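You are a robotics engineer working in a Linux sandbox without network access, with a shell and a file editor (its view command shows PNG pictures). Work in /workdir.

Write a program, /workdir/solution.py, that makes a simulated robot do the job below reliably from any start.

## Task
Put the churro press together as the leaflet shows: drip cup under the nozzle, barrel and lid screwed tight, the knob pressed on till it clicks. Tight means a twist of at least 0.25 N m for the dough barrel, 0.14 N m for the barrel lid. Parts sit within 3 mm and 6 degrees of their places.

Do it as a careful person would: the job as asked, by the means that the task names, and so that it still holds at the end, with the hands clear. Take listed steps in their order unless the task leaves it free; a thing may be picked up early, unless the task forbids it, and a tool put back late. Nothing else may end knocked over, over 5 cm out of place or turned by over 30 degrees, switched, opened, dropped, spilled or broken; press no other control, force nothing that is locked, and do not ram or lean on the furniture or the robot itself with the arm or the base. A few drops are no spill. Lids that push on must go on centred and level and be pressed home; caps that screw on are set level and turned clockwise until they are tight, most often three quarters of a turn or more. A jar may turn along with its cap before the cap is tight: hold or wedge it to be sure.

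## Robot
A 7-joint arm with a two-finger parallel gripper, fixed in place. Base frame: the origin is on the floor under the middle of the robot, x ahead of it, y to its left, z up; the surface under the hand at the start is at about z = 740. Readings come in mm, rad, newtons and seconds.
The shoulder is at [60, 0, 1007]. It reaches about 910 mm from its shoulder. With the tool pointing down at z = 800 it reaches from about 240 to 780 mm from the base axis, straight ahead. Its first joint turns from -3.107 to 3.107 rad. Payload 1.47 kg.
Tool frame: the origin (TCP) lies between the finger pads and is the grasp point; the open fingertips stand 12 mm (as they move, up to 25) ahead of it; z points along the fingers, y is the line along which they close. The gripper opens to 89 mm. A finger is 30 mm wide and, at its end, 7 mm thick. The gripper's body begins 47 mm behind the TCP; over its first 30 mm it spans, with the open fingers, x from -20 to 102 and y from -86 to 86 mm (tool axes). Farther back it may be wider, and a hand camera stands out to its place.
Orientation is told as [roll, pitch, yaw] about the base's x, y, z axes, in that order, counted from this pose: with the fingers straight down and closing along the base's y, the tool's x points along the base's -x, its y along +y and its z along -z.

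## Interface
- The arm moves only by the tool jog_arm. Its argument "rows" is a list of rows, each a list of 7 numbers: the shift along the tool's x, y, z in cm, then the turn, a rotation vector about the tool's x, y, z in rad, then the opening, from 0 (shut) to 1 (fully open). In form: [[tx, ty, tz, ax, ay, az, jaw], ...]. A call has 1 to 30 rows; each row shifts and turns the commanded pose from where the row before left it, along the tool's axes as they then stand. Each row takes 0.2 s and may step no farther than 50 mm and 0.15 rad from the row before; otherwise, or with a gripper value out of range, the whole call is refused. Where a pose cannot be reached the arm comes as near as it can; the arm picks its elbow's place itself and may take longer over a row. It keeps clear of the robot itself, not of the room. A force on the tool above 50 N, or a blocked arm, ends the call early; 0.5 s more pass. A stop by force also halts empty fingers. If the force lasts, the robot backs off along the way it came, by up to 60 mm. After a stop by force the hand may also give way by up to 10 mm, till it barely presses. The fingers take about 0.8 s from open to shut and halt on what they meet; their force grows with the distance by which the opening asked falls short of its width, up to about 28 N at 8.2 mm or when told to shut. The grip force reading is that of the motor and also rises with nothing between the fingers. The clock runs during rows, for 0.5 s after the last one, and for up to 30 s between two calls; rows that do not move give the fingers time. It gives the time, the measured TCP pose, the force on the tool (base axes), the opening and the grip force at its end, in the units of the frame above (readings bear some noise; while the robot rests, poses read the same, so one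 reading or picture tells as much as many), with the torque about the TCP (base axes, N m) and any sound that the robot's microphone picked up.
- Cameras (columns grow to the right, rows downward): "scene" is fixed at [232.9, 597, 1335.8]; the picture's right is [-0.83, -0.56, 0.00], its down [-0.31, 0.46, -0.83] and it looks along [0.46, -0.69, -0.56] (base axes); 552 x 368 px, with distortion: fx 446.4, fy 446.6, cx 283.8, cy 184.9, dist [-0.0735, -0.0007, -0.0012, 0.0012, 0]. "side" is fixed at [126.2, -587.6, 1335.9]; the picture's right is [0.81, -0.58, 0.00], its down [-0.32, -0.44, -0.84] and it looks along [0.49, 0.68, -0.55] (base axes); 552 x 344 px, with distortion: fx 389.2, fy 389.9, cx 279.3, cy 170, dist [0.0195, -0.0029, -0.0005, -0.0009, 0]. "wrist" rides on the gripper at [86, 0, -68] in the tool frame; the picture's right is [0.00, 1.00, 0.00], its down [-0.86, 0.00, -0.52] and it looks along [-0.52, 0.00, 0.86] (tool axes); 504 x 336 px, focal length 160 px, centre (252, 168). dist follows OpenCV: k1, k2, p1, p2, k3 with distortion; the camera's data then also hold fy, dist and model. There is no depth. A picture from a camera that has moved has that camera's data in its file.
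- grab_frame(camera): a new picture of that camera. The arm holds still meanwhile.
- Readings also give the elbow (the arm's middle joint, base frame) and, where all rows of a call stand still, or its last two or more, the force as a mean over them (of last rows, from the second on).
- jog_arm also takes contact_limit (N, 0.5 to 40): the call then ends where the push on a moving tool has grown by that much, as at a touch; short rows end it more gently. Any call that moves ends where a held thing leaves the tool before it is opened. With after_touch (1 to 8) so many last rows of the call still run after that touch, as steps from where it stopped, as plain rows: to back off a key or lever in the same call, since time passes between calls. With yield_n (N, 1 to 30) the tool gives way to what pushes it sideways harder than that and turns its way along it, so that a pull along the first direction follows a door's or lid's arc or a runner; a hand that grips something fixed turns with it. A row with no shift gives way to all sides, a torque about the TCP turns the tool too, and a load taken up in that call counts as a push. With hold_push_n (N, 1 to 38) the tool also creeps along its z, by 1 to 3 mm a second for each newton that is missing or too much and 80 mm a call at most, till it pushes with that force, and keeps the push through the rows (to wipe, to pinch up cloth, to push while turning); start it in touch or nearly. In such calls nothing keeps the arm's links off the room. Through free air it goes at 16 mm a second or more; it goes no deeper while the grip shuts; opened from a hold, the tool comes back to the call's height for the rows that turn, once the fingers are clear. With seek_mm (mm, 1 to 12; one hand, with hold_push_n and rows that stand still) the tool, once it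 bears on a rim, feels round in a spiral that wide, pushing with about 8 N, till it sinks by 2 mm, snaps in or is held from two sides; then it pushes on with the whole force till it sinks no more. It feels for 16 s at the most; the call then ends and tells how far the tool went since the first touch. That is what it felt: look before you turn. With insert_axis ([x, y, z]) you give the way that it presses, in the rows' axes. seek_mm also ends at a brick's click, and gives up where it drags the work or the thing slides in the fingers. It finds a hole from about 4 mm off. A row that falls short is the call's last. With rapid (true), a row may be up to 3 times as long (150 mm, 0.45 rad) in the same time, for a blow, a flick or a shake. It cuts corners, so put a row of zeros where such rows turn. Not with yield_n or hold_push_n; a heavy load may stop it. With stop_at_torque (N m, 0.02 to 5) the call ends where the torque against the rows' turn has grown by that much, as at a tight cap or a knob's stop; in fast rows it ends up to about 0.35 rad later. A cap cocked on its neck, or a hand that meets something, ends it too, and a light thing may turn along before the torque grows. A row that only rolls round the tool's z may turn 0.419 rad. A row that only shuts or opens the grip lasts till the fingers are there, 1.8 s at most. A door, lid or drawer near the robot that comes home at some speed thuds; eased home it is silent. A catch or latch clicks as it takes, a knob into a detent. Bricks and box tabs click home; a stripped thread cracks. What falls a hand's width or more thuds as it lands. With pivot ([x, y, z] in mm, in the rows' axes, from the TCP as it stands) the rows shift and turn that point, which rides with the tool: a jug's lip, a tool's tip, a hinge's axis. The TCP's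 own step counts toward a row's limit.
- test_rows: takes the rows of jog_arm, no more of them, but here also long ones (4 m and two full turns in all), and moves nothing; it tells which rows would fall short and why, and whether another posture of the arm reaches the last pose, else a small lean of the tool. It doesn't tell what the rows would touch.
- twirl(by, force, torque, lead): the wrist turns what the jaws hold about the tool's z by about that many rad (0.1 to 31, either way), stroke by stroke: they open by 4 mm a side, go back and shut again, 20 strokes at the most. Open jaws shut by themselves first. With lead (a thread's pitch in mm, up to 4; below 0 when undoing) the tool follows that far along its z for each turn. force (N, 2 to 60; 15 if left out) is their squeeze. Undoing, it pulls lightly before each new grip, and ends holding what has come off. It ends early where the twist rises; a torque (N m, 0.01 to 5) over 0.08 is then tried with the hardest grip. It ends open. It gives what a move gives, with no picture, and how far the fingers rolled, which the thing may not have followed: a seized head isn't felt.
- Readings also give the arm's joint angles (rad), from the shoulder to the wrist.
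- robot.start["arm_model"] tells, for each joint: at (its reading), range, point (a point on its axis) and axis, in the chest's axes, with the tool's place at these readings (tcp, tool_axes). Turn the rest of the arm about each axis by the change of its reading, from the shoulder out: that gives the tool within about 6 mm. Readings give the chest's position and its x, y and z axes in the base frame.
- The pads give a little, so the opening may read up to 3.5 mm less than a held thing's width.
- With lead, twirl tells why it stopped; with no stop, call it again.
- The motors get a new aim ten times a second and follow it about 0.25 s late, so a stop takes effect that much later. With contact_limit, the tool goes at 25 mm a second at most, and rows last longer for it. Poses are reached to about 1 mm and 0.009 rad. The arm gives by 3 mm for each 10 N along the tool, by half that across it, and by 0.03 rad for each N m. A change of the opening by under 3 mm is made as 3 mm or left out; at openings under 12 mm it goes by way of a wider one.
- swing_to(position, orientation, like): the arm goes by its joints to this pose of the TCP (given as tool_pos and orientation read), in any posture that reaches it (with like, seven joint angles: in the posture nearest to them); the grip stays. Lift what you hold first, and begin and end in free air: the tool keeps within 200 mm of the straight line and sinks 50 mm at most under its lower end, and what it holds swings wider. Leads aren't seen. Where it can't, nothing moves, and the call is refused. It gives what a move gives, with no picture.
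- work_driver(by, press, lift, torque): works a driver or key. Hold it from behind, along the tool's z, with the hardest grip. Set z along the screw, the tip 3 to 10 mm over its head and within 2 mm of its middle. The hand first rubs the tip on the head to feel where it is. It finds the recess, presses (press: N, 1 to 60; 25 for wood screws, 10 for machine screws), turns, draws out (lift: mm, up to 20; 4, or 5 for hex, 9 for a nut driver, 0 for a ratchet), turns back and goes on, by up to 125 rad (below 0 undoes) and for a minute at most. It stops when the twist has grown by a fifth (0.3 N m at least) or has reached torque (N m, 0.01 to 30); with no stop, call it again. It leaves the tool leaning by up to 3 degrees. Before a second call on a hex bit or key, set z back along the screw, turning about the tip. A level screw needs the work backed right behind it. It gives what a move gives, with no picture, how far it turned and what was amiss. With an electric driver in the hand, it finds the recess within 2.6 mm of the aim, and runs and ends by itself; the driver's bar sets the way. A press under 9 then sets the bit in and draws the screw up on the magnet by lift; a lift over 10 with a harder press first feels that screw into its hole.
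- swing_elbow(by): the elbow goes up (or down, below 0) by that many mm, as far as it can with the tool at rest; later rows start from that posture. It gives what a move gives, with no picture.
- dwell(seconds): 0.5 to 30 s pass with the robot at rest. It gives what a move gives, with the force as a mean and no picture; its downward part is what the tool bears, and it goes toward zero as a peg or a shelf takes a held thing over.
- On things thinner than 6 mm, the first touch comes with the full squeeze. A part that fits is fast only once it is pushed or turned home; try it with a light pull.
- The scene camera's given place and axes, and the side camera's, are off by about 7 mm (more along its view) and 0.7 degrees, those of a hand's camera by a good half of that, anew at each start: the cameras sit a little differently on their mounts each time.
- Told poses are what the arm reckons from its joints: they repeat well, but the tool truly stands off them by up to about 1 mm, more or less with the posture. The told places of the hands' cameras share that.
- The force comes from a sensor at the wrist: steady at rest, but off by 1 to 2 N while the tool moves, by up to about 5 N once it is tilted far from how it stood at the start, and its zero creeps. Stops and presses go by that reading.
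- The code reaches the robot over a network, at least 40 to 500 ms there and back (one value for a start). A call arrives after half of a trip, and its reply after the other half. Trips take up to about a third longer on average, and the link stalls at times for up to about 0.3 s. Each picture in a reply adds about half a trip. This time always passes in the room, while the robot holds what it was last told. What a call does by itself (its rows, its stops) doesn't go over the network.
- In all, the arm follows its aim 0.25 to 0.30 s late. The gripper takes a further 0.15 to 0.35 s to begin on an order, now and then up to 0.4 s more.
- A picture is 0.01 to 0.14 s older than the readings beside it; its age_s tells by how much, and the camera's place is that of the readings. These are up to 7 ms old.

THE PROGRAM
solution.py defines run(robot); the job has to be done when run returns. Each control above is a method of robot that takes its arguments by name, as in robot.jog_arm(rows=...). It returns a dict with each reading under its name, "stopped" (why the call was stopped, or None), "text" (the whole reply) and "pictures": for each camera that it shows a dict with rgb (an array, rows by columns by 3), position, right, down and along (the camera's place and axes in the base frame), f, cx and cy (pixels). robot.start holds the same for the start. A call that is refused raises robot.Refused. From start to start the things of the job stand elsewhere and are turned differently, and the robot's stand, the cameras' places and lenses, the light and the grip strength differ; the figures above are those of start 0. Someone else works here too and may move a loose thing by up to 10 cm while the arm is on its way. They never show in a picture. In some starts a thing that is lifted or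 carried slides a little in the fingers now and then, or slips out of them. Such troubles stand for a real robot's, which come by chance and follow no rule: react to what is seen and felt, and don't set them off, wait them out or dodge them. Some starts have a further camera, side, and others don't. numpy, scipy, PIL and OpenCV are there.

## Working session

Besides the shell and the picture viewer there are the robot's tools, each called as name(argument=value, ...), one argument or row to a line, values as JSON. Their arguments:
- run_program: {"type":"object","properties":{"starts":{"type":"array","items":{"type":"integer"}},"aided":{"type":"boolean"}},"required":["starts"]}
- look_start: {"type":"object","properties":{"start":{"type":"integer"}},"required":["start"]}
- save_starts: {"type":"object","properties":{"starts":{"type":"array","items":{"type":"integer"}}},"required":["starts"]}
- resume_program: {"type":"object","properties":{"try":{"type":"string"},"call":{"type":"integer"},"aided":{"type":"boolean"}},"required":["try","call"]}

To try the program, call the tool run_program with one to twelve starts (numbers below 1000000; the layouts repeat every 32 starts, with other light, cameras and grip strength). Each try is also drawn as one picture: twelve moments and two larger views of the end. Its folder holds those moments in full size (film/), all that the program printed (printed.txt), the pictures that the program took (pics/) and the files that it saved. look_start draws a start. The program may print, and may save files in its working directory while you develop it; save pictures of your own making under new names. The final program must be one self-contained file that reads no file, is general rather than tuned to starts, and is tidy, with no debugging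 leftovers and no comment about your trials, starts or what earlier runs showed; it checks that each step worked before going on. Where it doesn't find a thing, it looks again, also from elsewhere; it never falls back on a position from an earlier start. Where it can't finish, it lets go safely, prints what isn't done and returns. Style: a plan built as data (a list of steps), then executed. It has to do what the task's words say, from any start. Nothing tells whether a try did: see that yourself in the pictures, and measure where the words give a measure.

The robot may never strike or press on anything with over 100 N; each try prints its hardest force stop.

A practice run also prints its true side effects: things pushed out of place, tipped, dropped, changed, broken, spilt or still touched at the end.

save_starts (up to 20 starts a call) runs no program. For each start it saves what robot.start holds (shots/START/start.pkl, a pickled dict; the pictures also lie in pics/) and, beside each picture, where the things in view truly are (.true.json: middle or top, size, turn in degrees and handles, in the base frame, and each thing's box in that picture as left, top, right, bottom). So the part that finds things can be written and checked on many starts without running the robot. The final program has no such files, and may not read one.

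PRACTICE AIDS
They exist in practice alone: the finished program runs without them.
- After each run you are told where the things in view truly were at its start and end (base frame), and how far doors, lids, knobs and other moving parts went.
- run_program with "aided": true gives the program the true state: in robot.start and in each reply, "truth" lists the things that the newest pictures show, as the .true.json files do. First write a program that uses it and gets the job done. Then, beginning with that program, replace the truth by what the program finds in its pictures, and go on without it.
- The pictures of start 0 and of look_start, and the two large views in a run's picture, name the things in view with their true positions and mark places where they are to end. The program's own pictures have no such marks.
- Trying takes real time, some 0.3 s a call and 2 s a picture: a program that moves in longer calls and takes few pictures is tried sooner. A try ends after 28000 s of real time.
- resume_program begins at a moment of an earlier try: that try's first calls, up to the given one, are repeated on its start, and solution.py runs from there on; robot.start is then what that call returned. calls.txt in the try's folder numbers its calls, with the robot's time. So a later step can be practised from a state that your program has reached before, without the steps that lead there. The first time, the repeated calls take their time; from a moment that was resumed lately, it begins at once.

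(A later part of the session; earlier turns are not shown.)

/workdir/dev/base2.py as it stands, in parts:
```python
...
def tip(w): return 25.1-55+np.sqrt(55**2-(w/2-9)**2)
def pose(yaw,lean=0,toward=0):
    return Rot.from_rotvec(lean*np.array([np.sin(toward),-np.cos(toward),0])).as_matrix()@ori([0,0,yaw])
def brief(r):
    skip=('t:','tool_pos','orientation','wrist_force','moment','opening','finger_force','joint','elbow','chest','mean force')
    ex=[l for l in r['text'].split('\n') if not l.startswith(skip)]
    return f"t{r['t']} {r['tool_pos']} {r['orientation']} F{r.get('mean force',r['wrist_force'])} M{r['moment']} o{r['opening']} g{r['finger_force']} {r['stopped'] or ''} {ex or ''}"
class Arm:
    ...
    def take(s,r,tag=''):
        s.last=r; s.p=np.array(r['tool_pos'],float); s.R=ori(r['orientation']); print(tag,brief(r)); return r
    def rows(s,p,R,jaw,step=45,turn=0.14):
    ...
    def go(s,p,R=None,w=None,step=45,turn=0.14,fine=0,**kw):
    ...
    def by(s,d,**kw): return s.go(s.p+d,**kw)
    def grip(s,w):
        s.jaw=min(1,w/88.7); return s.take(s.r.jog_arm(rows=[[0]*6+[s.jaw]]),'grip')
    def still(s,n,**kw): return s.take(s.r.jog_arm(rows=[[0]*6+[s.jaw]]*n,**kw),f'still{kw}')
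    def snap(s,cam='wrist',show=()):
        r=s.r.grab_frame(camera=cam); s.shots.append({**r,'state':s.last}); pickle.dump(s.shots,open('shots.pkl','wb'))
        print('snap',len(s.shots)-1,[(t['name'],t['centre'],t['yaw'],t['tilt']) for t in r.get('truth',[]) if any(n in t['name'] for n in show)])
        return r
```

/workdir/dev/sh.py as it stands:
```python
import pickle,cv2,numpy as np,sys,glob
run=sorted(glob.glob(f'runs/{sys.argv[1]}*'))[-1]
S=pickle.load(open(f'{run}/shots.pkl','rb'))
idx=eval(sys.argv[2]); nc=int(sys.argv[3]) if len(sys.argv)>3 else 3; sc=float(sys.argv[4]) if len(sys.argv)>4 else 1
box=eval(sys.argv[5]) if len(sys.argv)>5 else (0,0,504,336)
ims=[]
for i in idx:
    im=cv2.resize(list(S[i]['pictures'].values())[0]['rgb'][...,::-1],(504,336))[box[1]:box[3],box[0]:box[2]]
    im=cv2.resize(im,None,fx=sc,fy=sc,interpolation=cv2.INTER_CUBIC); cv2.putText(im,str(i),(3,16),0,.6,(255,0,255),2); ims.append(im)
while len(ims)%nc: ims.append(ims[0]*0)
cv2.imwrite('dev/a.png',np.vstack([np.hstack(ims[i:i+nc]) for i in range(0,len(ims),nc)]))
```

resume_program(
  try="006_start0",
  call=107,
  aided=true,
)

```text
start 0: the program ran to its end; ended at 252 s after 66 calls; force stops 0; side effects: churro barrel is still touched; churro lid is still touched; picture: runs/007_start0/film.png
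truly, at the start (base frame, mm): press stand middle [635.0, -30.0, 787.0], turned -90.0 degrees; drip cup middle [570.0, -225.0, 753.0], turned -90.0 degrees; star nozzle middle [585.0, 255.0, 753.0], turned -90.0 degrees; sealing ring middle [585.0, 168.0, 755.0], turned -90.0 degrees; plunger middle [705.0, 165.0, 827.0], turned -90.0 degrees; cross handle middle [660.0, -270.0, 753.0], turned -90.0 degrees; dough barrel middle [705.0, 250.0, 799.0], turned -90.0 degrees; barrel lid middle [570.0, -312.0, 753.0], turned -90.0 degrees; top knob middle [727.0, -270.0, 756.0], turned -90.0 degrees; grey spares tray middle [645.0, -270.0, 746.0], turned -90.0 degrees
truly, at the end (base frame, mm): press stand middle [666.0, 8.0, 787.0], turned -60.0 degrees; drip cup middle [540.0, -32.0, 749.0], turned -108.0 degrees; star nozzle middle [682.0, 16.0, 809.0], turned -61.0 degrees; sealing ring middle [680.0, 16.0, 821.0], turned -61.0 degrees; plunger middle [516.0, -98.0, 753.0], turned -58.0 degrees; cross handle middle [660.0, -270.0, 753.0], turned -90.0 degrees; dough barrel middle [681.0, 17.0, 879.0], turned -65.0 degrees; barrel lid middle [653.0, -30.0, 934.0], turned -90.0 degrees; top knob middle [727.0, -270.0, 756.0], turned -90.0 degrees; churro press leaflet middle [915.0, -4.0, 873.0], turned -90.0 degrees; grey parts tray middle [645.0, 211.0, 746.0], turned -90.0 degrees; grey spares tray middle [645.0, -270.0, 746.0], turned -90.0 degrees
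] M[-0.09, 0.01, 0.0] o10.0 g28.1  
snap 8 []
go[653, -30, 970] t228.0 [652.7, -30.1, 970.2] [0.0, 0.0, 3.14] F[0.2, 0.3, -0.9] M[-0.05, 0.04, 0.0] o10.0 g27.8  
snap 9 [('plunger', [652.0, -29.0, 898.0], -90.0, 1)]
grip t229.6 [652.6, -30.1, 970.3] [0.0, 0.0, 3.14] F[0.16, 0.37, -0.23] M[-0.08, 0.04, 0.0] o29.9 g0.0  
go[652.6, -30.1, 1020.3] t230.6 [652.3, -29.8, 1020.3] [0.0, -0.002, 3.14] F[0.1, -0.1, 0.1] M[0.01, 0.02, 0.0] o29.9 g0.0  
snap 10 [('plunger', [516.0, -98.0, 753.0], -58.0, 96)]
go[570, -312, 1030] t232.7 [571.5, -312.2, 1029.6] [-0.005, 0.0, -3.138] F[0.2, -0.2, 0.1] M[0.03, 0.03, 0.0] o29.9 g0.0  
go[571.5, -312.2, 1029.6] t233.5 [571.3, -312.3, 1029.7] [-0.002, 0.0, -3.14] F[0.0, 0.3, 0.4] M[-0.05, 0.02, 0.01] o29.9 g0.1  
go[570.0, -312.0, 1029.7] t234.9 [570.0, -312.2, 1029.4] [0.003, 0.003, 3.14] F[0.5, 0.1, 0.4] M[-0.01, 0.09, 0.0] o74.5 g0.0  
go[570.0, -312.0, 799.3] t236.7 [569.6, -312.4, 800.0] [0.0, -0.002, 3.14] F[0.4, 0.2, 0.6] M[-0.02, 0.05, 0.01] o74.5 g0.2  
go[570.0, -312.0, 774.3] t237.7 [569.2, -312.1, 773.9] [0.0, -0.003, 3.14] F[0.2, 0.3, 0.4] M[-0.05, 0.05, 0.0] o74.5 g0.2  
   fine t238.5 [570.2, -311.2, 774.5] [0.0, -0.002, 3.14] F[0.2, 0.2, 0.4] M[-0.04, 0.05, 0.01] o74.5 g0.0  
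grip t240.5 [570.1, -311.6, 774.6] [0.0, -0.002, 3.14] F[0.13, 0.18, 0.38] M[-0.07, 0.04, 0.0] o58.0 g27.0  
go[570, -312, 860] t241.6 [570.0, -312.2, 860.1] [0.002, 0.007, -3.135] F[0.2, 0.2, -0.2] M[-0.05, 0.02, 0.0] o58.0 g27.5  
snap 11 []
go[570, -200, 1030] t243.5 [571.0, -199.2, 1030.1] [0.002, -0.005, 3.138] F[0.0, 0.4, -0.1] M[-0.07, 0.01, 0.0] o58.0 g27.3  
go[653, -30, 1030] t245.5 [653.0, -30.1, 1030.5] [-0.003, 0.006, -3.14] F[0.2, -0.1, -0.1] M[0.01, 0.04, 0.0] o58.0 g27.5  
   fine t246.3 [652.8, -30.3, 1030.3] [0.002, -0.002, -3.14] F[-0.1, 0.2, 0.0] M[-0.04, 0.01, 0.0] o58.0 g27.2  
   fine t247.1 [652.9, -30.3, 1030.2] [0.002, -0.002, -3.14] F[-0.1, 0.3, 0.0] M[-0.05, 0.0, 0.0] o58.0 g28.2  
snap 12 []
go[653, -30, 940] t251.4 [653.4, -29.8, 955.1] [-0.004, 0.004, 3.135] F[-0.2, 0.1, 0.9] M[0.01, 0.0, 0.01] o58.0 g27.7 stopped in row 18: the force on the tool changed by as much as was asked; the commanded pose now lies on the row's line, as far along as the tool got ["stopped in row 18: the force on the tool changed by as much as was asked; the commanded pose now lies on the row's line, as far along as the tool got"]
snap 13 [('plunger', [516.0, -98.0, 753.0], -58.0, 96), ('barrel lid', [653.0, -30.0, 934.0], -90.0, 0)]
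```

```bash
cd /workdir; cut -c1-150 runs/007_start0/printed.txt | head -42; python3 dev/sh.py 007 "[0,1,2,3,4,7]" 3 1
```

```text
 t176.6 [652.2, -31.1, 927.6] [0.0, 0.002, -2.297] F[0.1, 0.26, 0.13] M[-0.04, 0.02, 0.01] o73.6 g0.0 the twist at the wrist rose to the torque asked 
go[652.2, -31.1, 997.6] t177.6 [651.8, -30.4, 997.1] [0.0, 0.002, -2.297] F[-0.1, 0.3, -0.6] M[-0.03, 0.0, 0.01] o73.6 g0.1  
go[651.8, -30.4, 997.1] t179.6 [652.7, -30.7, 997.3] [0.0, 0.0, -3.137] F[0.1, -0.2, 0.2] M[0.02, 0.02, 0.01] o73.6 g0.0  
go[613, -223, 990] t181.2 [612.7, -222.2, 990.7] [-0.002, 0.002, -3.138] F[-0.1, 0.4, -0.3] M[-0.06, -0.01, 0.0] o73.6 g0.1  
go[612.7, -222.2, 990.7] t182.0 [611.8, -222.8, 990.2] [0.002, 0.002, 3.133] F[-0.1, 0.3, 0.3] M[-0.03, -0.01, 0.0] o73.6 g0.0  
go[613.0, -223.0, 990.2] t182.8 [613.6, -222.8, 989.8] [0.007, -0.007, -3.14] F[-0.3, 0.1, 0.2] M[-0.01, -0.05, 0.01] o73.6 g0.0  
go[613.0, -223.0, 800.7] t184.5 [613.8, -222.0, 801.6] [-0.005, 0.002, -3.142] F[0.2, 0.3, 0.3] M[-0.05, 0.02, 0.01] o73.6 g0.1  
go[613.0, -223.0, 775.7] t185.3 [612.7, -223.4, 775.5] [-0.002, 0.0, 3.142] F[0.4, 0.1, 0.4] M[-0.03, 0.05, -0.01] o73.6 g0.1  
   fine t186.1 [612.6, -223.2, 775.3] [-0.002, 0.0, 3.142] F[0.2, 0.1, 0.2] M[-0.01, 0.03, -0.01] o73.6 g0.0  
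grip t188.1 [612.7, -223.2, 775.5] [-0.002, 0.0, 3.142] F[0.19, 0.05, 0.24] M[0.0, 0.05, -0.01] o55.3 g27.8  
go[613, -223, 830] t189.2 [613.2, -222.2, 829.5] [-0.002, 0.0, -3.142] F[0.0, 0.3, -0.1] M[-0.04, 0.01, 0.0] o55.3 g28.1  
snap 0 []
go[553, -200, 830] t190.4 [552.3, -199.9, 830.0] [0.005, 0.0, 3.141] F[0.0, -0.1, -0.3] M[0.0, 0.0, 0.0] o55.3 g27.7  
go[553, -30, 830] t191.9 [555.4, -40.3, 836.3] [-0.023, 0.035, 3.084] F[-1.7, -13.7, 6.9] M[1.01, -0.8, -1.31] o55.3 g27.9  
go[593, -30, 795] t192.9 [589.2, -23.2, 790.3] [0.005, -0.014, -3.107] F[-1.5, -5.7, 3.5] M[0.58, -0.5, -0.53] o55.3 g27.8  
   fine t193.7 [592.8, -24.4, 792.3] [0.019, -0.023, -3.115] F[-0.1, 0.2, -0.4] M[-0.02, 0.0, 0.01] o55.3 g27.9  
snap 1 []
go[593, -30, 778] t195.3 [593.0, -27.4, 785.9] [0.005, -0.009, -3.128] F[-0.1, 0.1, 0.8] M[0.01, 0.04, 0.0] o55.3 g28.2 stopped in row 5: the force on
grip t196.8 [593.1, -27.5, 785.9] [0.005, -0.009, -3.136] F[0.25, 0.17, 0.25] M[-0.04, 0.04, 0.0] o67.7 g0.0  
snap 2 [('drip cup', [594.0, -27.0, 758.0], -79.0, 24)]
go[583.1, -27.5, 810.9] t197.7 [582.5, -27.7, 810.7] [0.005, -0.004, -3.136] F[0.3, 0.2, 0.5] M[-0.03, 0.05, 0.01] o67.7 g0.1  
go[536.3, -30.0, 808.5] t199.4 [536.4, -30.5, 808.9] [-0.002, 0.299, -3.142] F[0.2, 0.3, 0.3] M[-0.05, 0.05, -0.01] o19.6 g0.0  
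go[536.3, -30.0, 783.5] t200.3 [537.1, -30.1, 783.3] [-0.002, 0.299, -3.142] F[0.1, 0.1, 0.3] M[-0.02, 0.02, 0.0] o19.6 g0.0  
   fine t201.1 [535.3, -29.5, 783.8] [0.005, 0.302, -3.138] F[0.1, 0.1, 0.3] M[-0.01, 0.03, 0.0] o19.6 g0.1  
snap 3 []
go[609.3, -30.0, 783.5] t203.3 [562.3, -28.9, 783.3] [0.005, 0.302, -3.138] F[-0.1, -0.1, 0.6] M[-0.03, 0.03, 0.0] o19.6 g0.1 stopped in row 8: the fo
snap 4 [('press stand', [666.0, 8.0, 787.0], -60.0, 0), ('drip cup', [598.0, -29.0, 761.0], -81.0, 33)]
[584.05712598 -28.94683413 763.89316421]
go[541.3, -30.0, 783.5] t204.2 [541.9, -31.1, 783.5] [-0.002, 0.298, -3.142] F[-0.1, 0.0, 0.1] M[0.0, 0.0, 0.02] o19.6 g0.1  
snap 5 [('drip cup', [598.0, -28.0, 759.0], -78.0, 27)]
go[500, -30, 880] t205.7 [499.2, -29.5, 880.1] [0.0, 0.004, 3.14] F[0.0, 0.3, 0.2] M[-0.06, 0.01, 0.01] o19.6 g0.1  
go[520, 100, 1000] t207.1 [520.8, 99.5, 999.7] [0.0, -0.007, 3.136] F[0.3, 0.1, 0.2] M[-0.02, 0.05, 0.01] o19.6 g0.1  
go[520.8, 99.5, 999.7] t207.9 [521.3, 100.1, 1000.5] [-0.007, 0.002, -3.138] F[-0.1, 0.2, 0.1] M[-0.02, -0.01, 0.0] o19.6 g0.1  
go[705.5, 165.0, 1000.5] t210.3 [705.6, 164.6, 1000.4] [0.002, 0.002, -3.138] F[0.2, 0.2, 0.4] M[-0.04, 0.05, 0.01] o25.7 g0.0  
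go[705.5, 165.0, 925.0] t211.5 [705.2, 164.9, 925.1] [0.005, -0.003, 3.137] F[0.1, 0.2, 0.1] M[-0.03, 0.03, 0.0] o25.7 g0.0  
go[705.5, 165.0, 900.0] t212.4 [705.6, 165.1, 899.7] [0.0, 0.005, -3.138] F[-0.4, 0.2, 0.3] M[-0.04, -0.05, 0.01] o25.7 g0.0  
   fine t214.0 [706.1, 165.3, 899.7] [-0.002, -0.005, 3.136] F[0.2, 0.6, 0.6] M[-0.09, 0.03, 0.01] o25.7 g0.0  
grip t215.5 [705.9, 165.2, 899.3] [-0.002, -0.007, 3.136] F[0.02, 0.49, 0.59] M[-0.08, 0.0, 0.0] o10.0 g28.0  
go[705.5, 165.0, 960.0] t216.6 [705.5, 164.8, 960.1] [0.002, 0.003, -3.136] F[-0.6, 0.3, -0.5] M[-0.05, -0.09, 0.0] o10.0 g27.8  
snap 6 []
go[640, 100, 1075] t218.3 [638.7, 100.3, 1075.3] [0.0, 0.002, 3.138] F[-0.2, 0.7, -0.4] M[-0.11, -0.02, -0.01] o10.0 g27.7  
go[653, -30, 1103] t219.6 [654.0, -29.9, 1102.2] [0.0, 0.0, -3.142] F[-0.4, 0.0, -1.3] M[0.0, -0.06, -0.01] o10.0 g27.7  
```

View /workdir/dev/a.png

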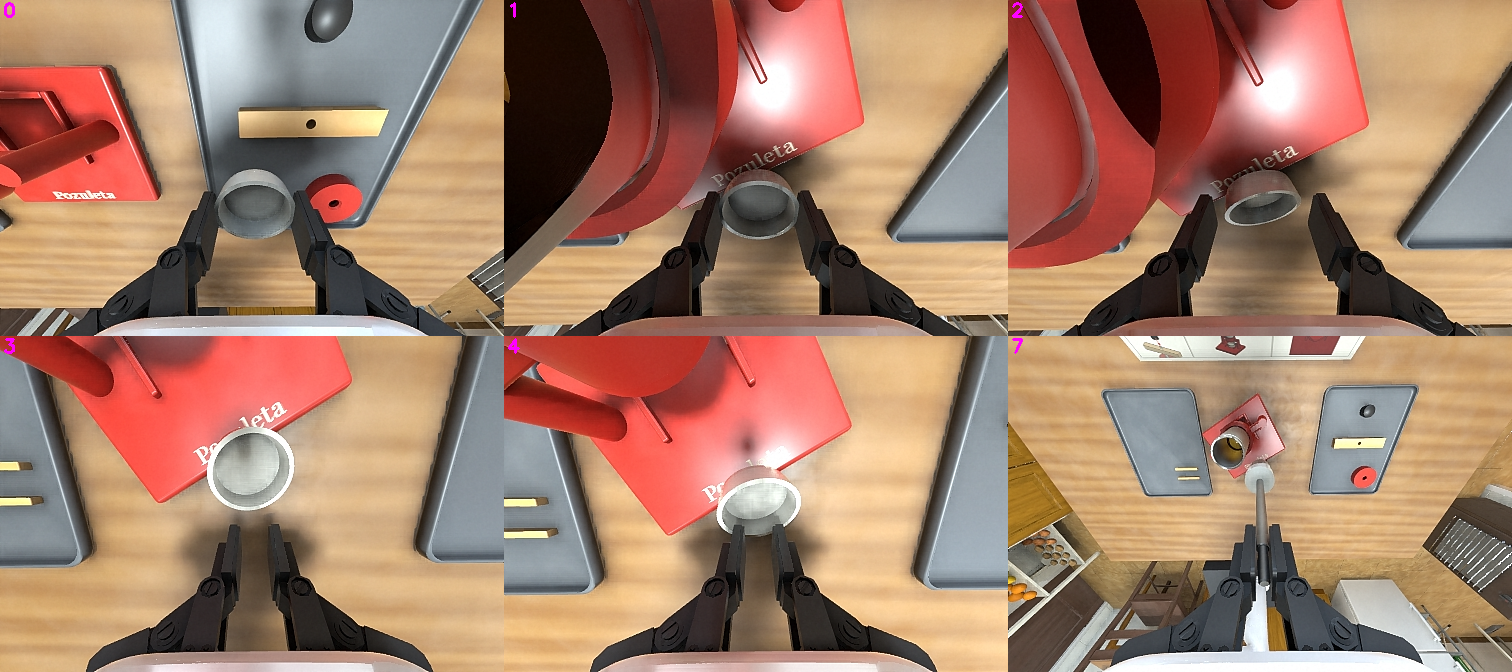

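```bash
cd /workdir; sed -i "s/if not l.startswith(skip)\]/if not l.startswith(skip+('stopped',))]/" dev/base2.py; cat dev/base2.py > solution.py; cat >> solution.py <<'E'
def run(robot):
    a=Arm(robot) if 'tool_pos' in robot.start else None
    V=pose(PI); X,Y=653,-30; H=pose(PI/2); G=pose(-PI/2)
    def pick(x,y,ztip,w,R=V,hi=880,pre=None):
        z=ztip+tip(w)
        a.go([x,y,max(hi,a.p[2])],R,w=pre or w+16); a.go([x,y,z+25],R); a.go([x,y,z],R,fine=1); a.grip(0); a.go([x,y,hi],R); a.snap()
    a.by([0,0,70]); a.go(a.p,V)
    # plunger
    pick(705.5,165,870,10,hi=960)
    a.go([640,100,1075],V); a.go([X,Y,1097],V,fine=1); a.snap(); a.go([X,Y,1089],V,fine=1); a.snap()
    a.go([X,Y,970],V,contact_limit=4,step=5); a.snap(show=['plunger']); a.grip(30); a.by([0,0,50]); a.snap(show=['plunger'])
    a.go([570,-312,1030],V)
    pick(570,-312,753,58,hi=860)
    a.go([570,-200,1030],V); a.go([X,Y,1030],V,fine=2); a.snap()
    a.go([X,Y,940],V,contact_limit=4,step=5); a.snap(show=['plunger','lid'])
    a.still(5,hold_push_n=8,seek_mm=3); a.snap(show=['plunger','lid'])
    a.take(robot.twirl(by=15,force=25,torque=0.2,lead=3),'twirl'); a.snap(show=['barrel','plunger'])
    a.by([0,0,90]); a.go(a.p,V); a.snap()
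    pick(660,-270,750,22,R=H,hi=860)
    a.go([600,-200,1030],H); a.go([X,Y,1028],H,fine=2); a.snap()
    a.go([X,Y,975],H,contact_limit=4,step=5); a.snap(show=['plunger','handle'])
    a.still(5,hold_push_n=8,seek_mm=3); a.snap(show=['plunger','handle'])
    a.grip(40); a.go([X,Y,1040]); a.snap(show=['plunger','handle'])
    a.go([650,-270,1000],V)
    pick(727,-270,752,26,R=V,hi=860)
    a.go([600,-200,1035],V); a.go([X,Y,1032],V,fine=2); a.snap()
    a.go([X,Y,1000],V,contact_limit=4,step=3); a.snap(show=['plunger','knob','handle'])
    a.still(5,hold_push_n=15,seek_mm=3); a.snap(show=['plunger','knob','handle'])
    a.still(15,hold_push_n=35); a.snap(show=['plunger','knob','handle'])
    a.grip(45); a.by([0,0,30]); a.snap(show=['plunger','knob','handle']); a.go([550,-30,1050]); a.snap('scene'); a.snap('side')
E
```

```text
(no output)
```

resume_program(
  try="006_start0",
  call=107,
  aided=true,
)

```text
start 0: the program ran to its end; ended at 374 s after 87 calls; force stops 0; side effects: none; picture: runs/008_start0/film.png
truly, at the start (base frame, mm): press stand middle [635.0, -30.0, 787.0], turned -90.0 degrees; drip cup middle [570.0, -225.0, 753.0], turned -90.0 degrees; star nozzle middle [585.0, 255.0, 753.0], turned -90.0 degrees; sealing ring middle [585.0, 168.0, 755.0], turned -90.0 degrees; plunger middle [705.0, 165.0, 827.0], turned -90.0 degrees; cross handle middle [660.0, -270.0, 753.0], turned -90.0 degrees; dough barrel middle [705.0, 250.0, 799.0], turned -90.0 degrees; barrel lid middle [570.0, -312.0, 753.0], turned -90.0 degrees; top knob middle [727.0, -270.0, 756.0], turned -90.0 degrees; grey spares tray middle [645.0, -270.0, 746.0], turned -90.0 degrees
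truly, at the end (base frame, mm): press stand middle [636.0, -30.0, 787.0], turned -90.0 degrees; drip cup middle [613.0, -223.0, 753.0], turned -82.0 degrees; plunger middle [653.0, -30.0, 907.0], turned -90.0 degrees; cross handle middle [653.0, -30.0, 973.0], turned -90.0 degrees; dough barrel middle [653.0, -30.0, 879.0], turned -91.0 degrees; barrel lid middle [653.0, -30.0, 933.0], turned -84.0 degrees; top knob middle [653.0, -30.0, 994.0], turned -90.0 degrees; grey parts tray middle [645.0, 210.0, 746.0], turned -90.0 degrees; grey spares tray middle [645.0, -270.0, 746.0], turned -90.0 degrees; churro press leaflet middle [915.0, -4.0, 873.0], turned -90.0 degrees
] M[0.0, 0.07, 0.0] o40.5 g0.2  
   fine t338.1 [725.7, -269.6, 773.1] [-0.007, -0.009, 3.138] F[0.1, 0.0, 0.1] M[-0.01, 0.01, 0.01] o40.5 g0.0  
grip t339.3 [725.8, -269.5, 773.2] [-0.007, -0.009, 3.138] F[0.15, 0.03, 0.32] M[-0.01, 0.02, 0.0] o25.7 g27.6  
go[727, -270, 860] t340.4 [725.8, -269.2, 858.5] [-0.002, 0.004, 3.14] F[-0.4, 0.0, 0.0] M[0.0, -0.04, 0.01] o25.7 g27.7  
snap 16 []
go[600, -200, 1035] t342.5 [598.9, -200.3, 1034.0] [0.0, 0.0, -3.14] F[0.4, 0.2, -0.7] M[-0.04, 0.07, 0.0] o25.7 g27.6  
go[653, -30, 1032] t343.9 [654.5, -29.9, 1034.7] [0.005, 0.003, -3.138] F[0.3, -0.3, 0.5] M[0.03, 0.05, 0.01] o25.7 g28.0  
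   fine t344.7 [652.1, -30.0, 1031.7] [-0.004, -0.002, 3.138] F[0.2, 0.0, 0.1] M[-0.02, 0.04, 0.01] o25.7 g27.3  
   fine t345.6 [653.4, -29.4, 1031.6] [0.003, 0.004, -3.136] F[0.0, 0.0, 0.2] M[0.0, 0.02, -0.01] o25.7 g27.7  
snap 17 []
go[653, -30, 1000] t347.9 [653.2, -30.3, 1013.4] [-0.004, -0.001, 3.138] F[0.3, 0.0, 1.1] M[-0.03, 0.06, 0.0] o25.7 g27.7 stopped in row 8: the force on the tool changed by as much as was asked; the commanded pose now lies on the row's line, as far along as the tool got 
snap 18 [('plunger', [653.0, -31.0, 907.0], -91.0, 0), ('cross handle', [653.0, -31.0, 973.0], -90.0, 0), ('top knob', [654.0, -30.0, 996.0], -90.0, 2)]
still{'hold_push_n': 15, 'seek_mm': 3} t365.2 [652.7, -31.6, 1012.9] [-0.004, 0.005, -3.14] F[-2.86, 0.59, 8.06] M[0.12, 0.0, 0.0] o25.7 g28.2  ['the tool went since the first touch: [-1.0, -1.3, -0.1]']
snap 19 [('plunger', [653.0, -31.0, 907.0], -90.0, 0), ('cross handle', [653.0, -31.0, 973.0], -90.0, 0), ('top knob', [654.0, -32.0, 995.0], -90.0, 1)]
still{'hold_push_n': 35} t369.0 [654.0, -30.9, 1007.1] [-0.002, 0.025, -3.14] F[-7.57, 4.47, 29.73] M[0.05, 0.23, -0.01] o25.7 g28.2  ['heard: snap']
snap 20 [('plunger', [653.0, -31.0, 907.0], -90.0, 1), ('cross handle', [654.0, -31.0, 973.0], -90.0, 1), ('top knob', [654.0, -31.0, 994.0], -90.0, 1)]
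grip t371.1 [653.9, -30.5, 1007.2] [-0.002, 0.025, -3.14] F[-0.2, 0.28, 0.55] M[-0.04, -0.01, -0.01] o44.9 g0.0  
go[653.9, -30.5, 1037.2] t372.0 [652.2, -34.3, 1009.7] [0.002, -0.003, -3.14] F[-0.1, 0.2, 0.2] M[-0.04, -0.01, 0.01] o44.9 g0.1  
snap 21 [('plunger', [653.0, -30.0, 907.0], -90.0, 0), ('cross handle', [653.0, -30.0, 973.0], -90.0, 0), ('top knob', [653.0, -30.0, 994.0], -90.0, 0)]
go[550, -30, 1050] t373.4 [549.7, -30.2, 1050.1] [0.002, 0.0, -3.14] F[0.3, 0.2, -0.1] M[-0.04, 0.05, 0.0] o44.9 g0.0  
snap 22 []
snap 23 []
```

```bash
cd /workdir; cut -c1-330 runs/008_start0/printed.txt | grep -v '^   fine' | sed 's/the force on the tool changed by as much as was asked; the commanded pose now lies.*//' | tail -n +9
```

```text
snap 0 []
go[640, 100, 1075] t190.5 [638.9, 99.2, 1074.3] [0.004, 0.004, -3.138] F[-0.1, -0.1, -1.0] M[-0.01, -0.03, 0.0] o10.0 g27.9  
go[653, -30, 1097] t191.7 [652.8, -28.7, 1096.6] [-0.002, 0.002, -3.142] F[0.2, 0.5, -0.8] M[-0.06, 0.03, 0.0] o10.0 g27.3  
snap 1 []
go[653, -30, 1089] t193.4 [652.4, -29.2, 1089.0] [0.005, -0.003, 3.142] F[-0.1, 0.3, -0.7] M[-0.04, -0.01, 0.0] o10.0 g28.1  
snap 2 []
go[653, -30, 970] t200.0 [654.0, -30.4, 974.4] [0.0, 0.003, 3.142] F[0.0, 0.0, 0.3] M[-0.01, -0.04, 0.01] o10.0 g27.8 stopped in row 24: 
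snap 3 [('plunger', [654.0, -31.0, 907.0], -91.0, 0)]
grip t201.5 [653.5, -30.7, 974.6] [0.005, -0.004, 3.142] F[0.05, 0.1, 0.12] M[-0.03, 0.02, 0.01] o29.9 g0.1  
go[653.5, -30.7, 1024.6] t202.5 [653.5, -30.4, 1024.0] [0.005, -0.004, 3.142] F[0.3, 0.1, 0.2] M[-0.01, 0.05, 0.0] o29.9 g0.1  
snap 4 [('plunger', [653.0, -31.0, 907.0], -91.0, 0)]
go[570, -312, 1030] t204.6 [570.1, -311.8, 1029.3] [-0.002, 0.005, -3.141] F[0.2, 0.4, 0.5] M[-0.06, 0.0, -0.02] o29.9 g0.0  
go[570.0, -312.0, 1029.3] t206.0 [569.4, -311.9, 1030.0] [0.003, -0.004, 3.141] F[0.2, 0.1, 0.2] M[-0.02, 0.02, 0.01] o74.8 g0.0  
go[570.0, -312.0, 799.3] t208.0 [570.7, -311.5, 798.6] [-0.003, 0.002, 3.14] F[0.1, 0.0, 0.3] M[0.0, 0.02, 0.0] o74.5 g0.1  
go[570.0, -312.0, 774.3] t208.8 [570.2, -312.2, 775.3] [-0.002, 0.003, 3.14] F[-0.4, 0.3, 0.8] M[-0.06, -0.06, 0.0] o74.8 g0.1  
grip t211.6 [570.2, -311.6, 773.6] [0.003, -0.005, -3.135] F[-0.03, 0.06, 0.26] M[-0.02, 0.02, 0.0] o58.0 g27.7  
go[570, -312, 860] t212.7 [569.6, -312.4, 860.3] [-0.004, 0.0, 3.137] F[0.0, 0.3, -0.2] M[-0.05, 0.0, 0.0] o58.0 g27.7  
snap 5 []
go[570, -200, 1030] t214.6 [569.4, -199.0, 1029.5] [0.005, -0.002, -3.14] F[-0.1, 0.3, 0.0] M[-0.05, 0.0, 0.0] o58.0 g27.2  
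go[653, -30, 1030] t216.2 [653.9, -30.5, 1030.6] [-0.001, 0.007, 3.142] F[0.0, -0.1, -0.4] M[0.0, 0.01, -0.01] o58.0 g27.1  
snap 6 []
go[653, -30, 940] t221.9 [653.3, -30.2, 959.0] [0.004, 0.0, -3.14] F[0.1, 0.4, 1.2] M[-0.08, 0.01, 0.0] o58.0 g27.3 stopped in row 17: 
snap 7 [('plunger', [653.0, -31.0, 907.0], -91.0, 0), ('barrel lid', [653.0, -30.0, 939.0], -90.0, 0)]
still{'hold_push_n': 8, 'seek_mm': 3} t231.2 [653.7, -30.2, 958.5] [0.003, -0.006, 3.133] F[-2.25, 0.35, 7.61] M[-0.01, 0.13, 0.0] o58.0 g27.8 stopped in row 5: it sank and bears again, or is held from two sides; the commanded pose is now the measured one ['the tool went since the first touch: [0.4, 0.0, -0.5]']
snap 8 [('plunger', [653.0, -31.0, 907.0], -91.0, 0), ('barrel lid', [653.0, -30.0, 939.0], -91.0, 0)]
twirl t284.5 [653.0, -29.8, 953.0] [0.007, 0.0, 1.182] F[0.2, 0.18, 0.62] M[-0.03, 0.03, 0.01] o72.4 g0.0 the twist at the wrist rose to the torque asked for ['fingers rolled: 11.484', 'strokes: 6']
snap 9 [('plunger', [653.0, -31.0, 907.0], -91.0, 0), ('dough barrel', [653.0, -30.0, 879.0], -91.0, 0), ('barrel lid', [653.0, -30.0, 933.0], -84.0, 0)]
go[653.0, -29.8, 1043.0] t286.1 [652.2, -29.6, 1043.2] [0.011, 0.0, 1.184] F[-0.1, -0.1, 0.3] M[0.01, -0.01, 0.01] o0.0 g21.0  
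go[652.2, -29.6, 1043.2] t289.6 [653.5, -29.9, 1043.5] [0.002, 0.003, 3.14] F[0.0, 0.0, 0.7] M[0.0, 0.0, 0.0] o0.0 g20.5  
snap 10 []
go[660.0, -270.0, 1043.5] t292.9 [659.2, -269.8, 1043.0] [0.002, 0.0, 1.571] F[0.1, 0.3, 0.2] M[-0.04, 0.02, 0.0] o38.1 g0.2  
go[660.0, -270.0, 800.1] t295.5 [662.2, -269.2, 801.5] [0.0, 0.0, 1.572] F[0.3, 0.3, 0.4] M[-0.04, 0.05, 0.0] o38.1 g0.0  
go[660.0, -270.0, 775.1] t296.5 [659.3, -270.6, 774.2] [0.002, -0.001, 1.572] F[-0.1, 0.1, -0.3] M[-0.02, 0.0, 0.0] o38.1 g0.1  
grip t299.5 [659.6, -270.5, 774.7] [-0.007, -0.005, 1.572] F[0.25, 0.18, 0.23] M[-0.02, 0.03, 0.0] o21.9 g28.3  
go[660, -270, 860] t300.7 [659.9, -268.9, 859.9] [0.002, 0.003, 1.573] F[0.4, 0.2, 0.0] M[-0.03, 0.08, 0.03] o21.9 g28.4  
snap 11 []
go[600, -200, 1030] t302.6 [600.3, -198.8, 1029.7] [0.0, 0.0, 1.564] F[0.0, 0.2, 0.0] M[-0.05, 0.02, 0.01] o21.9 g27.9  
go[653, -30, 1028] t304.0 [653.7, -31.2, 1027.6] [0.0, 0.001, 1.571] F[-0.1, -0.3, 0.3] M[0.01, -0.02, 0.01] o21.9 g27.6  
snap 12 []
go[653, -30, 975] t307.1 [653.1, -29.6, 1020.6] [0.0, 0.0, 1.573] F[0.1, -0.1, 1.0] M[0.0, 0.03, 0.01] o21.9 g27.5 stopped in row 4: 
snap 13 [('plunger', [653.0, -31.0, 907.0], -91.0, 0), ('cross handle', [653.0, -29.0, 999.0], -90.0, 0)]
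still{'hold_push_n': 8, 'seek_mm': 3} t326.2 [652.7, -29.8, 994.8] [-0.004, 0.004, 1.571] F[-1.5, 0.08, 7.12] M[-0.16, 0.05, 0.0] o21.9 g28.0  ['the tool went since the first touch: [-0.7, 0.8, 0.0]']
snap 14 [('plunger', [653.0, -30.0, 907.0], -91.0, 1), ('cross handle', [653.0, -29.0, 973.0], -90.0, 0)]
grip t327.9 [652.8, -29.7, 994.8] [-0.004, 0.004, 1.571] F[0.01, 0.29, 0.61] M[-0.06, 0.02, 0.01] o40.5 g0.1  
go[653, -30, 1040] t329.1 [651.7, -27.7, 1032.9] [-0.004, 0.004, 1.571] F[0.0, 0.1, 0.4] M[-0.02, 0.01, 0.01] o40.5 g0.0  
snap 15 [('plunger', [653.0, -31.0, 907.0], -91.0, 0), ('cross handle', [653.0, -30.0, 973.0], -90.0, 0)]
go[650, -270, 1000] t332.2 [650.0, -270.1, 1000.1] [-0.004, 0.0, -3.142] F[0.1, 0.7, 0.2] M[-0.1, 0.01, 0.0] o40.5 g0.1  
go[727.0, -270.0, 1000.1] t333.2 [682.3, -269.2, 1001.8] [-0.002, 0.002, 3.14] F[0.4, 0.6, 1.7] M[-0.07, 0.07, 0.01] o40.5 g0.0  ['out of reach, approached as far as the arm can: row 1 (row 1: the arm is stretched; short by 7.0 mm and 0.0 rad)']
go[727.0, -270.0, 802.0] t335.7 [725.8, -270.2, 800.3] [0.002, -0.004, 3.138] F[0.1, 0.2, 0.1] M[-0.04, 0.02, 0.01] o40.5 g0.1  
go[727.0, -270.0, 777.0] t336.5 [727.2, -270.7, 779.4] [0.004, 0.0, -3.136] F[0.5, 0.0, 1.8] M[0.0, 0.07, 0.0] o40.5 g0.2  
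grip t339.3 [725.8, -269.5, 773.2] [-0.007, -0.009, 3.138] F[0.15, 0.03, 0.32] M[-0.01, 0.02, 0.0] o25.7 g27.6  
go[727, -270, 860] t340.4 [725.8, -269.2, 858.5] [-0.002, 0.004, 3.14] F[-0.4, 0.0, 0.0] M[0.0, -0.04, 0.01] o25.7 g27.7  
snap 16 []
go[600, -200, 1035] t342.5 [598.9, -200.3, 1034.0] [0.0, 0.0, -3.14] F[0.4, 0.2, -0.7] M[-0.04, 0.07, 0.0] o25.7 g27.6  
go[653, -30, 1032] t343.9 [654.5, -29.9, 1034.7] [0.005, 0.003, -3.138] F[0.3, -0.3, 0.5] M[0.03, 0.05, 0.01] o25.7 g28.0  
snap 17 []
go[653, -30, 1000] t347.9 [653.2, -30.3, 1013.4] [-0.004, -0.001, 3.138] F[0.3, 0.0, 1.1] M[-0.03, 0.06, 0.0] o25.7 g27.7 stopped in row 8: 
snap 18 [('plunger', [653.0, -31.0, 907.0], -91.0, 0), ('cross handle', [653.0, -31.0, 973.0], -90.0, 0), ('top knob', [654.0, -30.0, 996.0], -90.0, 2)]
still{'hold_push_n': 15, 'seek_mm': 3} t365.2 [652.7, -31.6, 1012.9] [-0.004, 0.005, -3.14] F[-2.86, 0.59, 8.06] M[0.12, 0.0, 0.0] o25.7 g28.2  ['the tool went since the first touch: [-1.0, -1.3, -0.1]']
snap 19 [('plunger', [653.0, -31.0, 907.0], -90.0, 0), ('cross handle', [653.0, -31.0, 973.0], -90.0, 0), ('top knob', [654.0, -32.0, 995.0], -90.0, 1)]
still{'hold_push_n': 35} t369.0 [654.0, -30.9, 1007.1] [-0.002, 0.025, -3.14] F[-7.57, 4.47, 29.73] M[0.05, 0.23, -0.01] o25.7 g28.2  ['heard: snap']
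snap 20 [('plunger', [653.0, -31.0, 907.0], -90.0, 1), ('cross handle', [654.0, -31.0, 973.0], -90.0, 1), ('top knob', [654.0, -31.0, 994.0], -90.0, 1)]
grip t371.1 [653.9, -30.5, 1007.2] [-0.002, 0.025, -3.14] F[-0.2, 0.28, 0.55] M[-0.04, -0.01, -0.01] o44.9 g0.0  
go[653.9, -30.5, 1037.2] t372.0 [652.2, -34.3, 1009.7] [0.002, -0.003, -3.14] F[-0.1, 0.2, 0.2] M[-0.04, -0.01, 0.01] o44.9 g0.1  
snap 21 [('plunger', [653.0, -30.0, 907.0], -90.0, 0), ('cross handle', [653.0, -30.0, 973.0], -90.0, 0), ('top knob', [653.0, -30.0, 994.0], -90.0, 0)]
go[550, -30, 1050] t373.4 [549.7, -30.2, 1050.1] [0.002, 0.0, -3.14] F[0.3, 0.2, -0.1] M[-0.04, 0.05, 0.0] o44.9 g0.0  
snap 22 []
snap 23 []
```

```bash
cd /workdir; python3 -c "
import cv2,numpy as np
ims=[cv2.imread(f'shots/{s}/pics/000_wrist.png')[110:270,70:440] for s in range(0,40)]
cv2.imwrite('dev/a.png',np.vstack([np.hstack(ims[i*5:i*5+5]) for i in range(8)]))
"
```

```text
(no output)
```

View /workdir/dev/a.png

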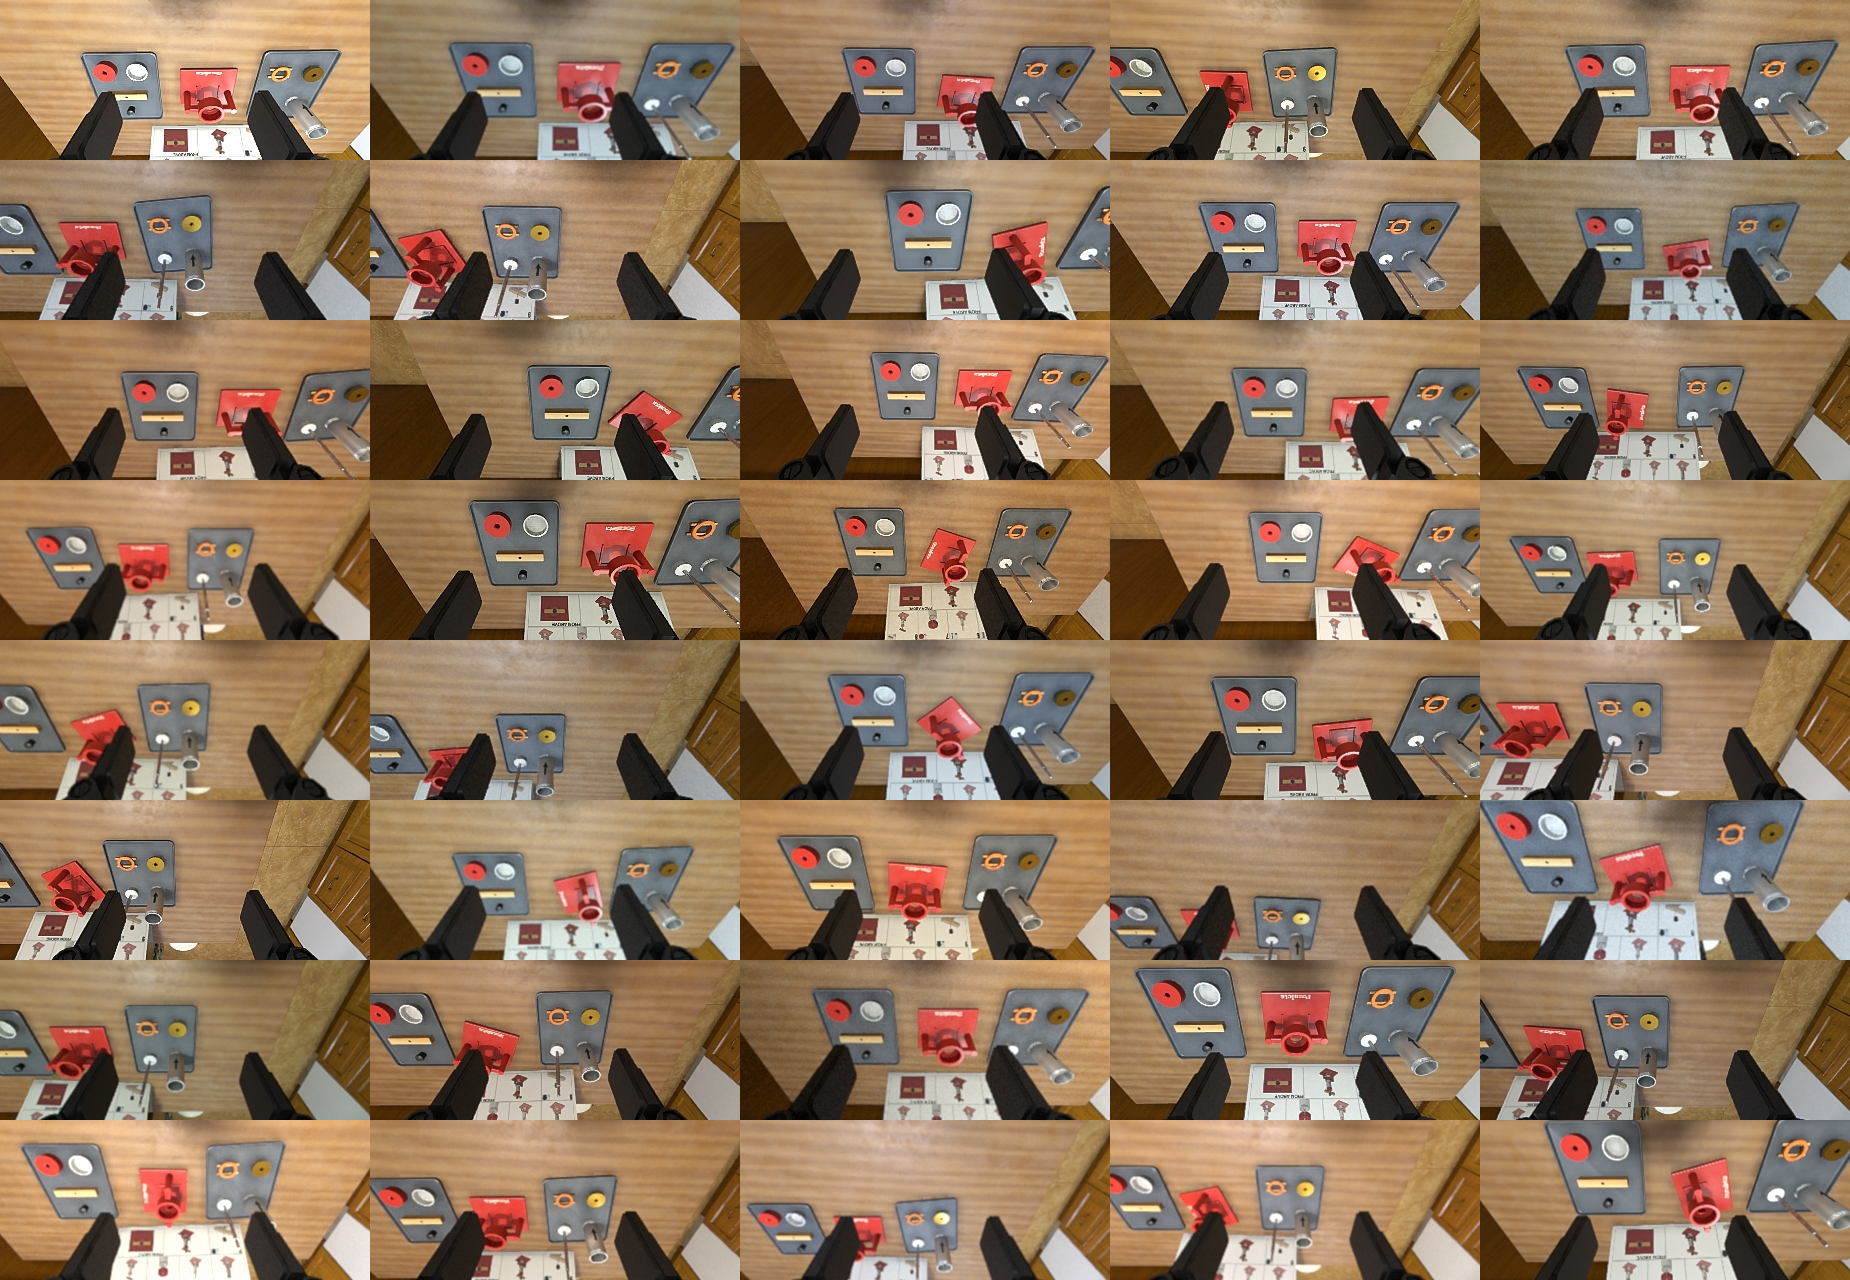

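```bash
cd /workdir; cat dev/base2.py | sed "s/print(tag,brief(r)); //; s/        print('snap'.*/        pass/" > solution.py; cat >> solution.py <<'E'
def run(robot):
    a=Arm(robot)
    a.take(robot.swing_to(position=[520,0,1020],orientation=[0,0,np.pi],like=[0,0,0,1.6,0,1.6,0]))
    for y in (-190,0,190):
        a.go([570,y,980],pose(PI,.3,0),w=89); r=a.snap()
    t=[t for t in r['truth'] if 'stand' in t['name']][0]; y=np.radians(t['yaw']+90)
    X,Y=np.array(t['centre'][:2])+18*np.array([np.cos(y),np.sin(y)])
    a.go([X,Y,980],pose(PI))
    for yaw in (PI/2,PI,3*PI/2):
        a.go([X-30*np.cos(yaw),Y-30*np.sin(yaw),885],pose(yaw)); a.snap()
E
```

```text
(no output)
```

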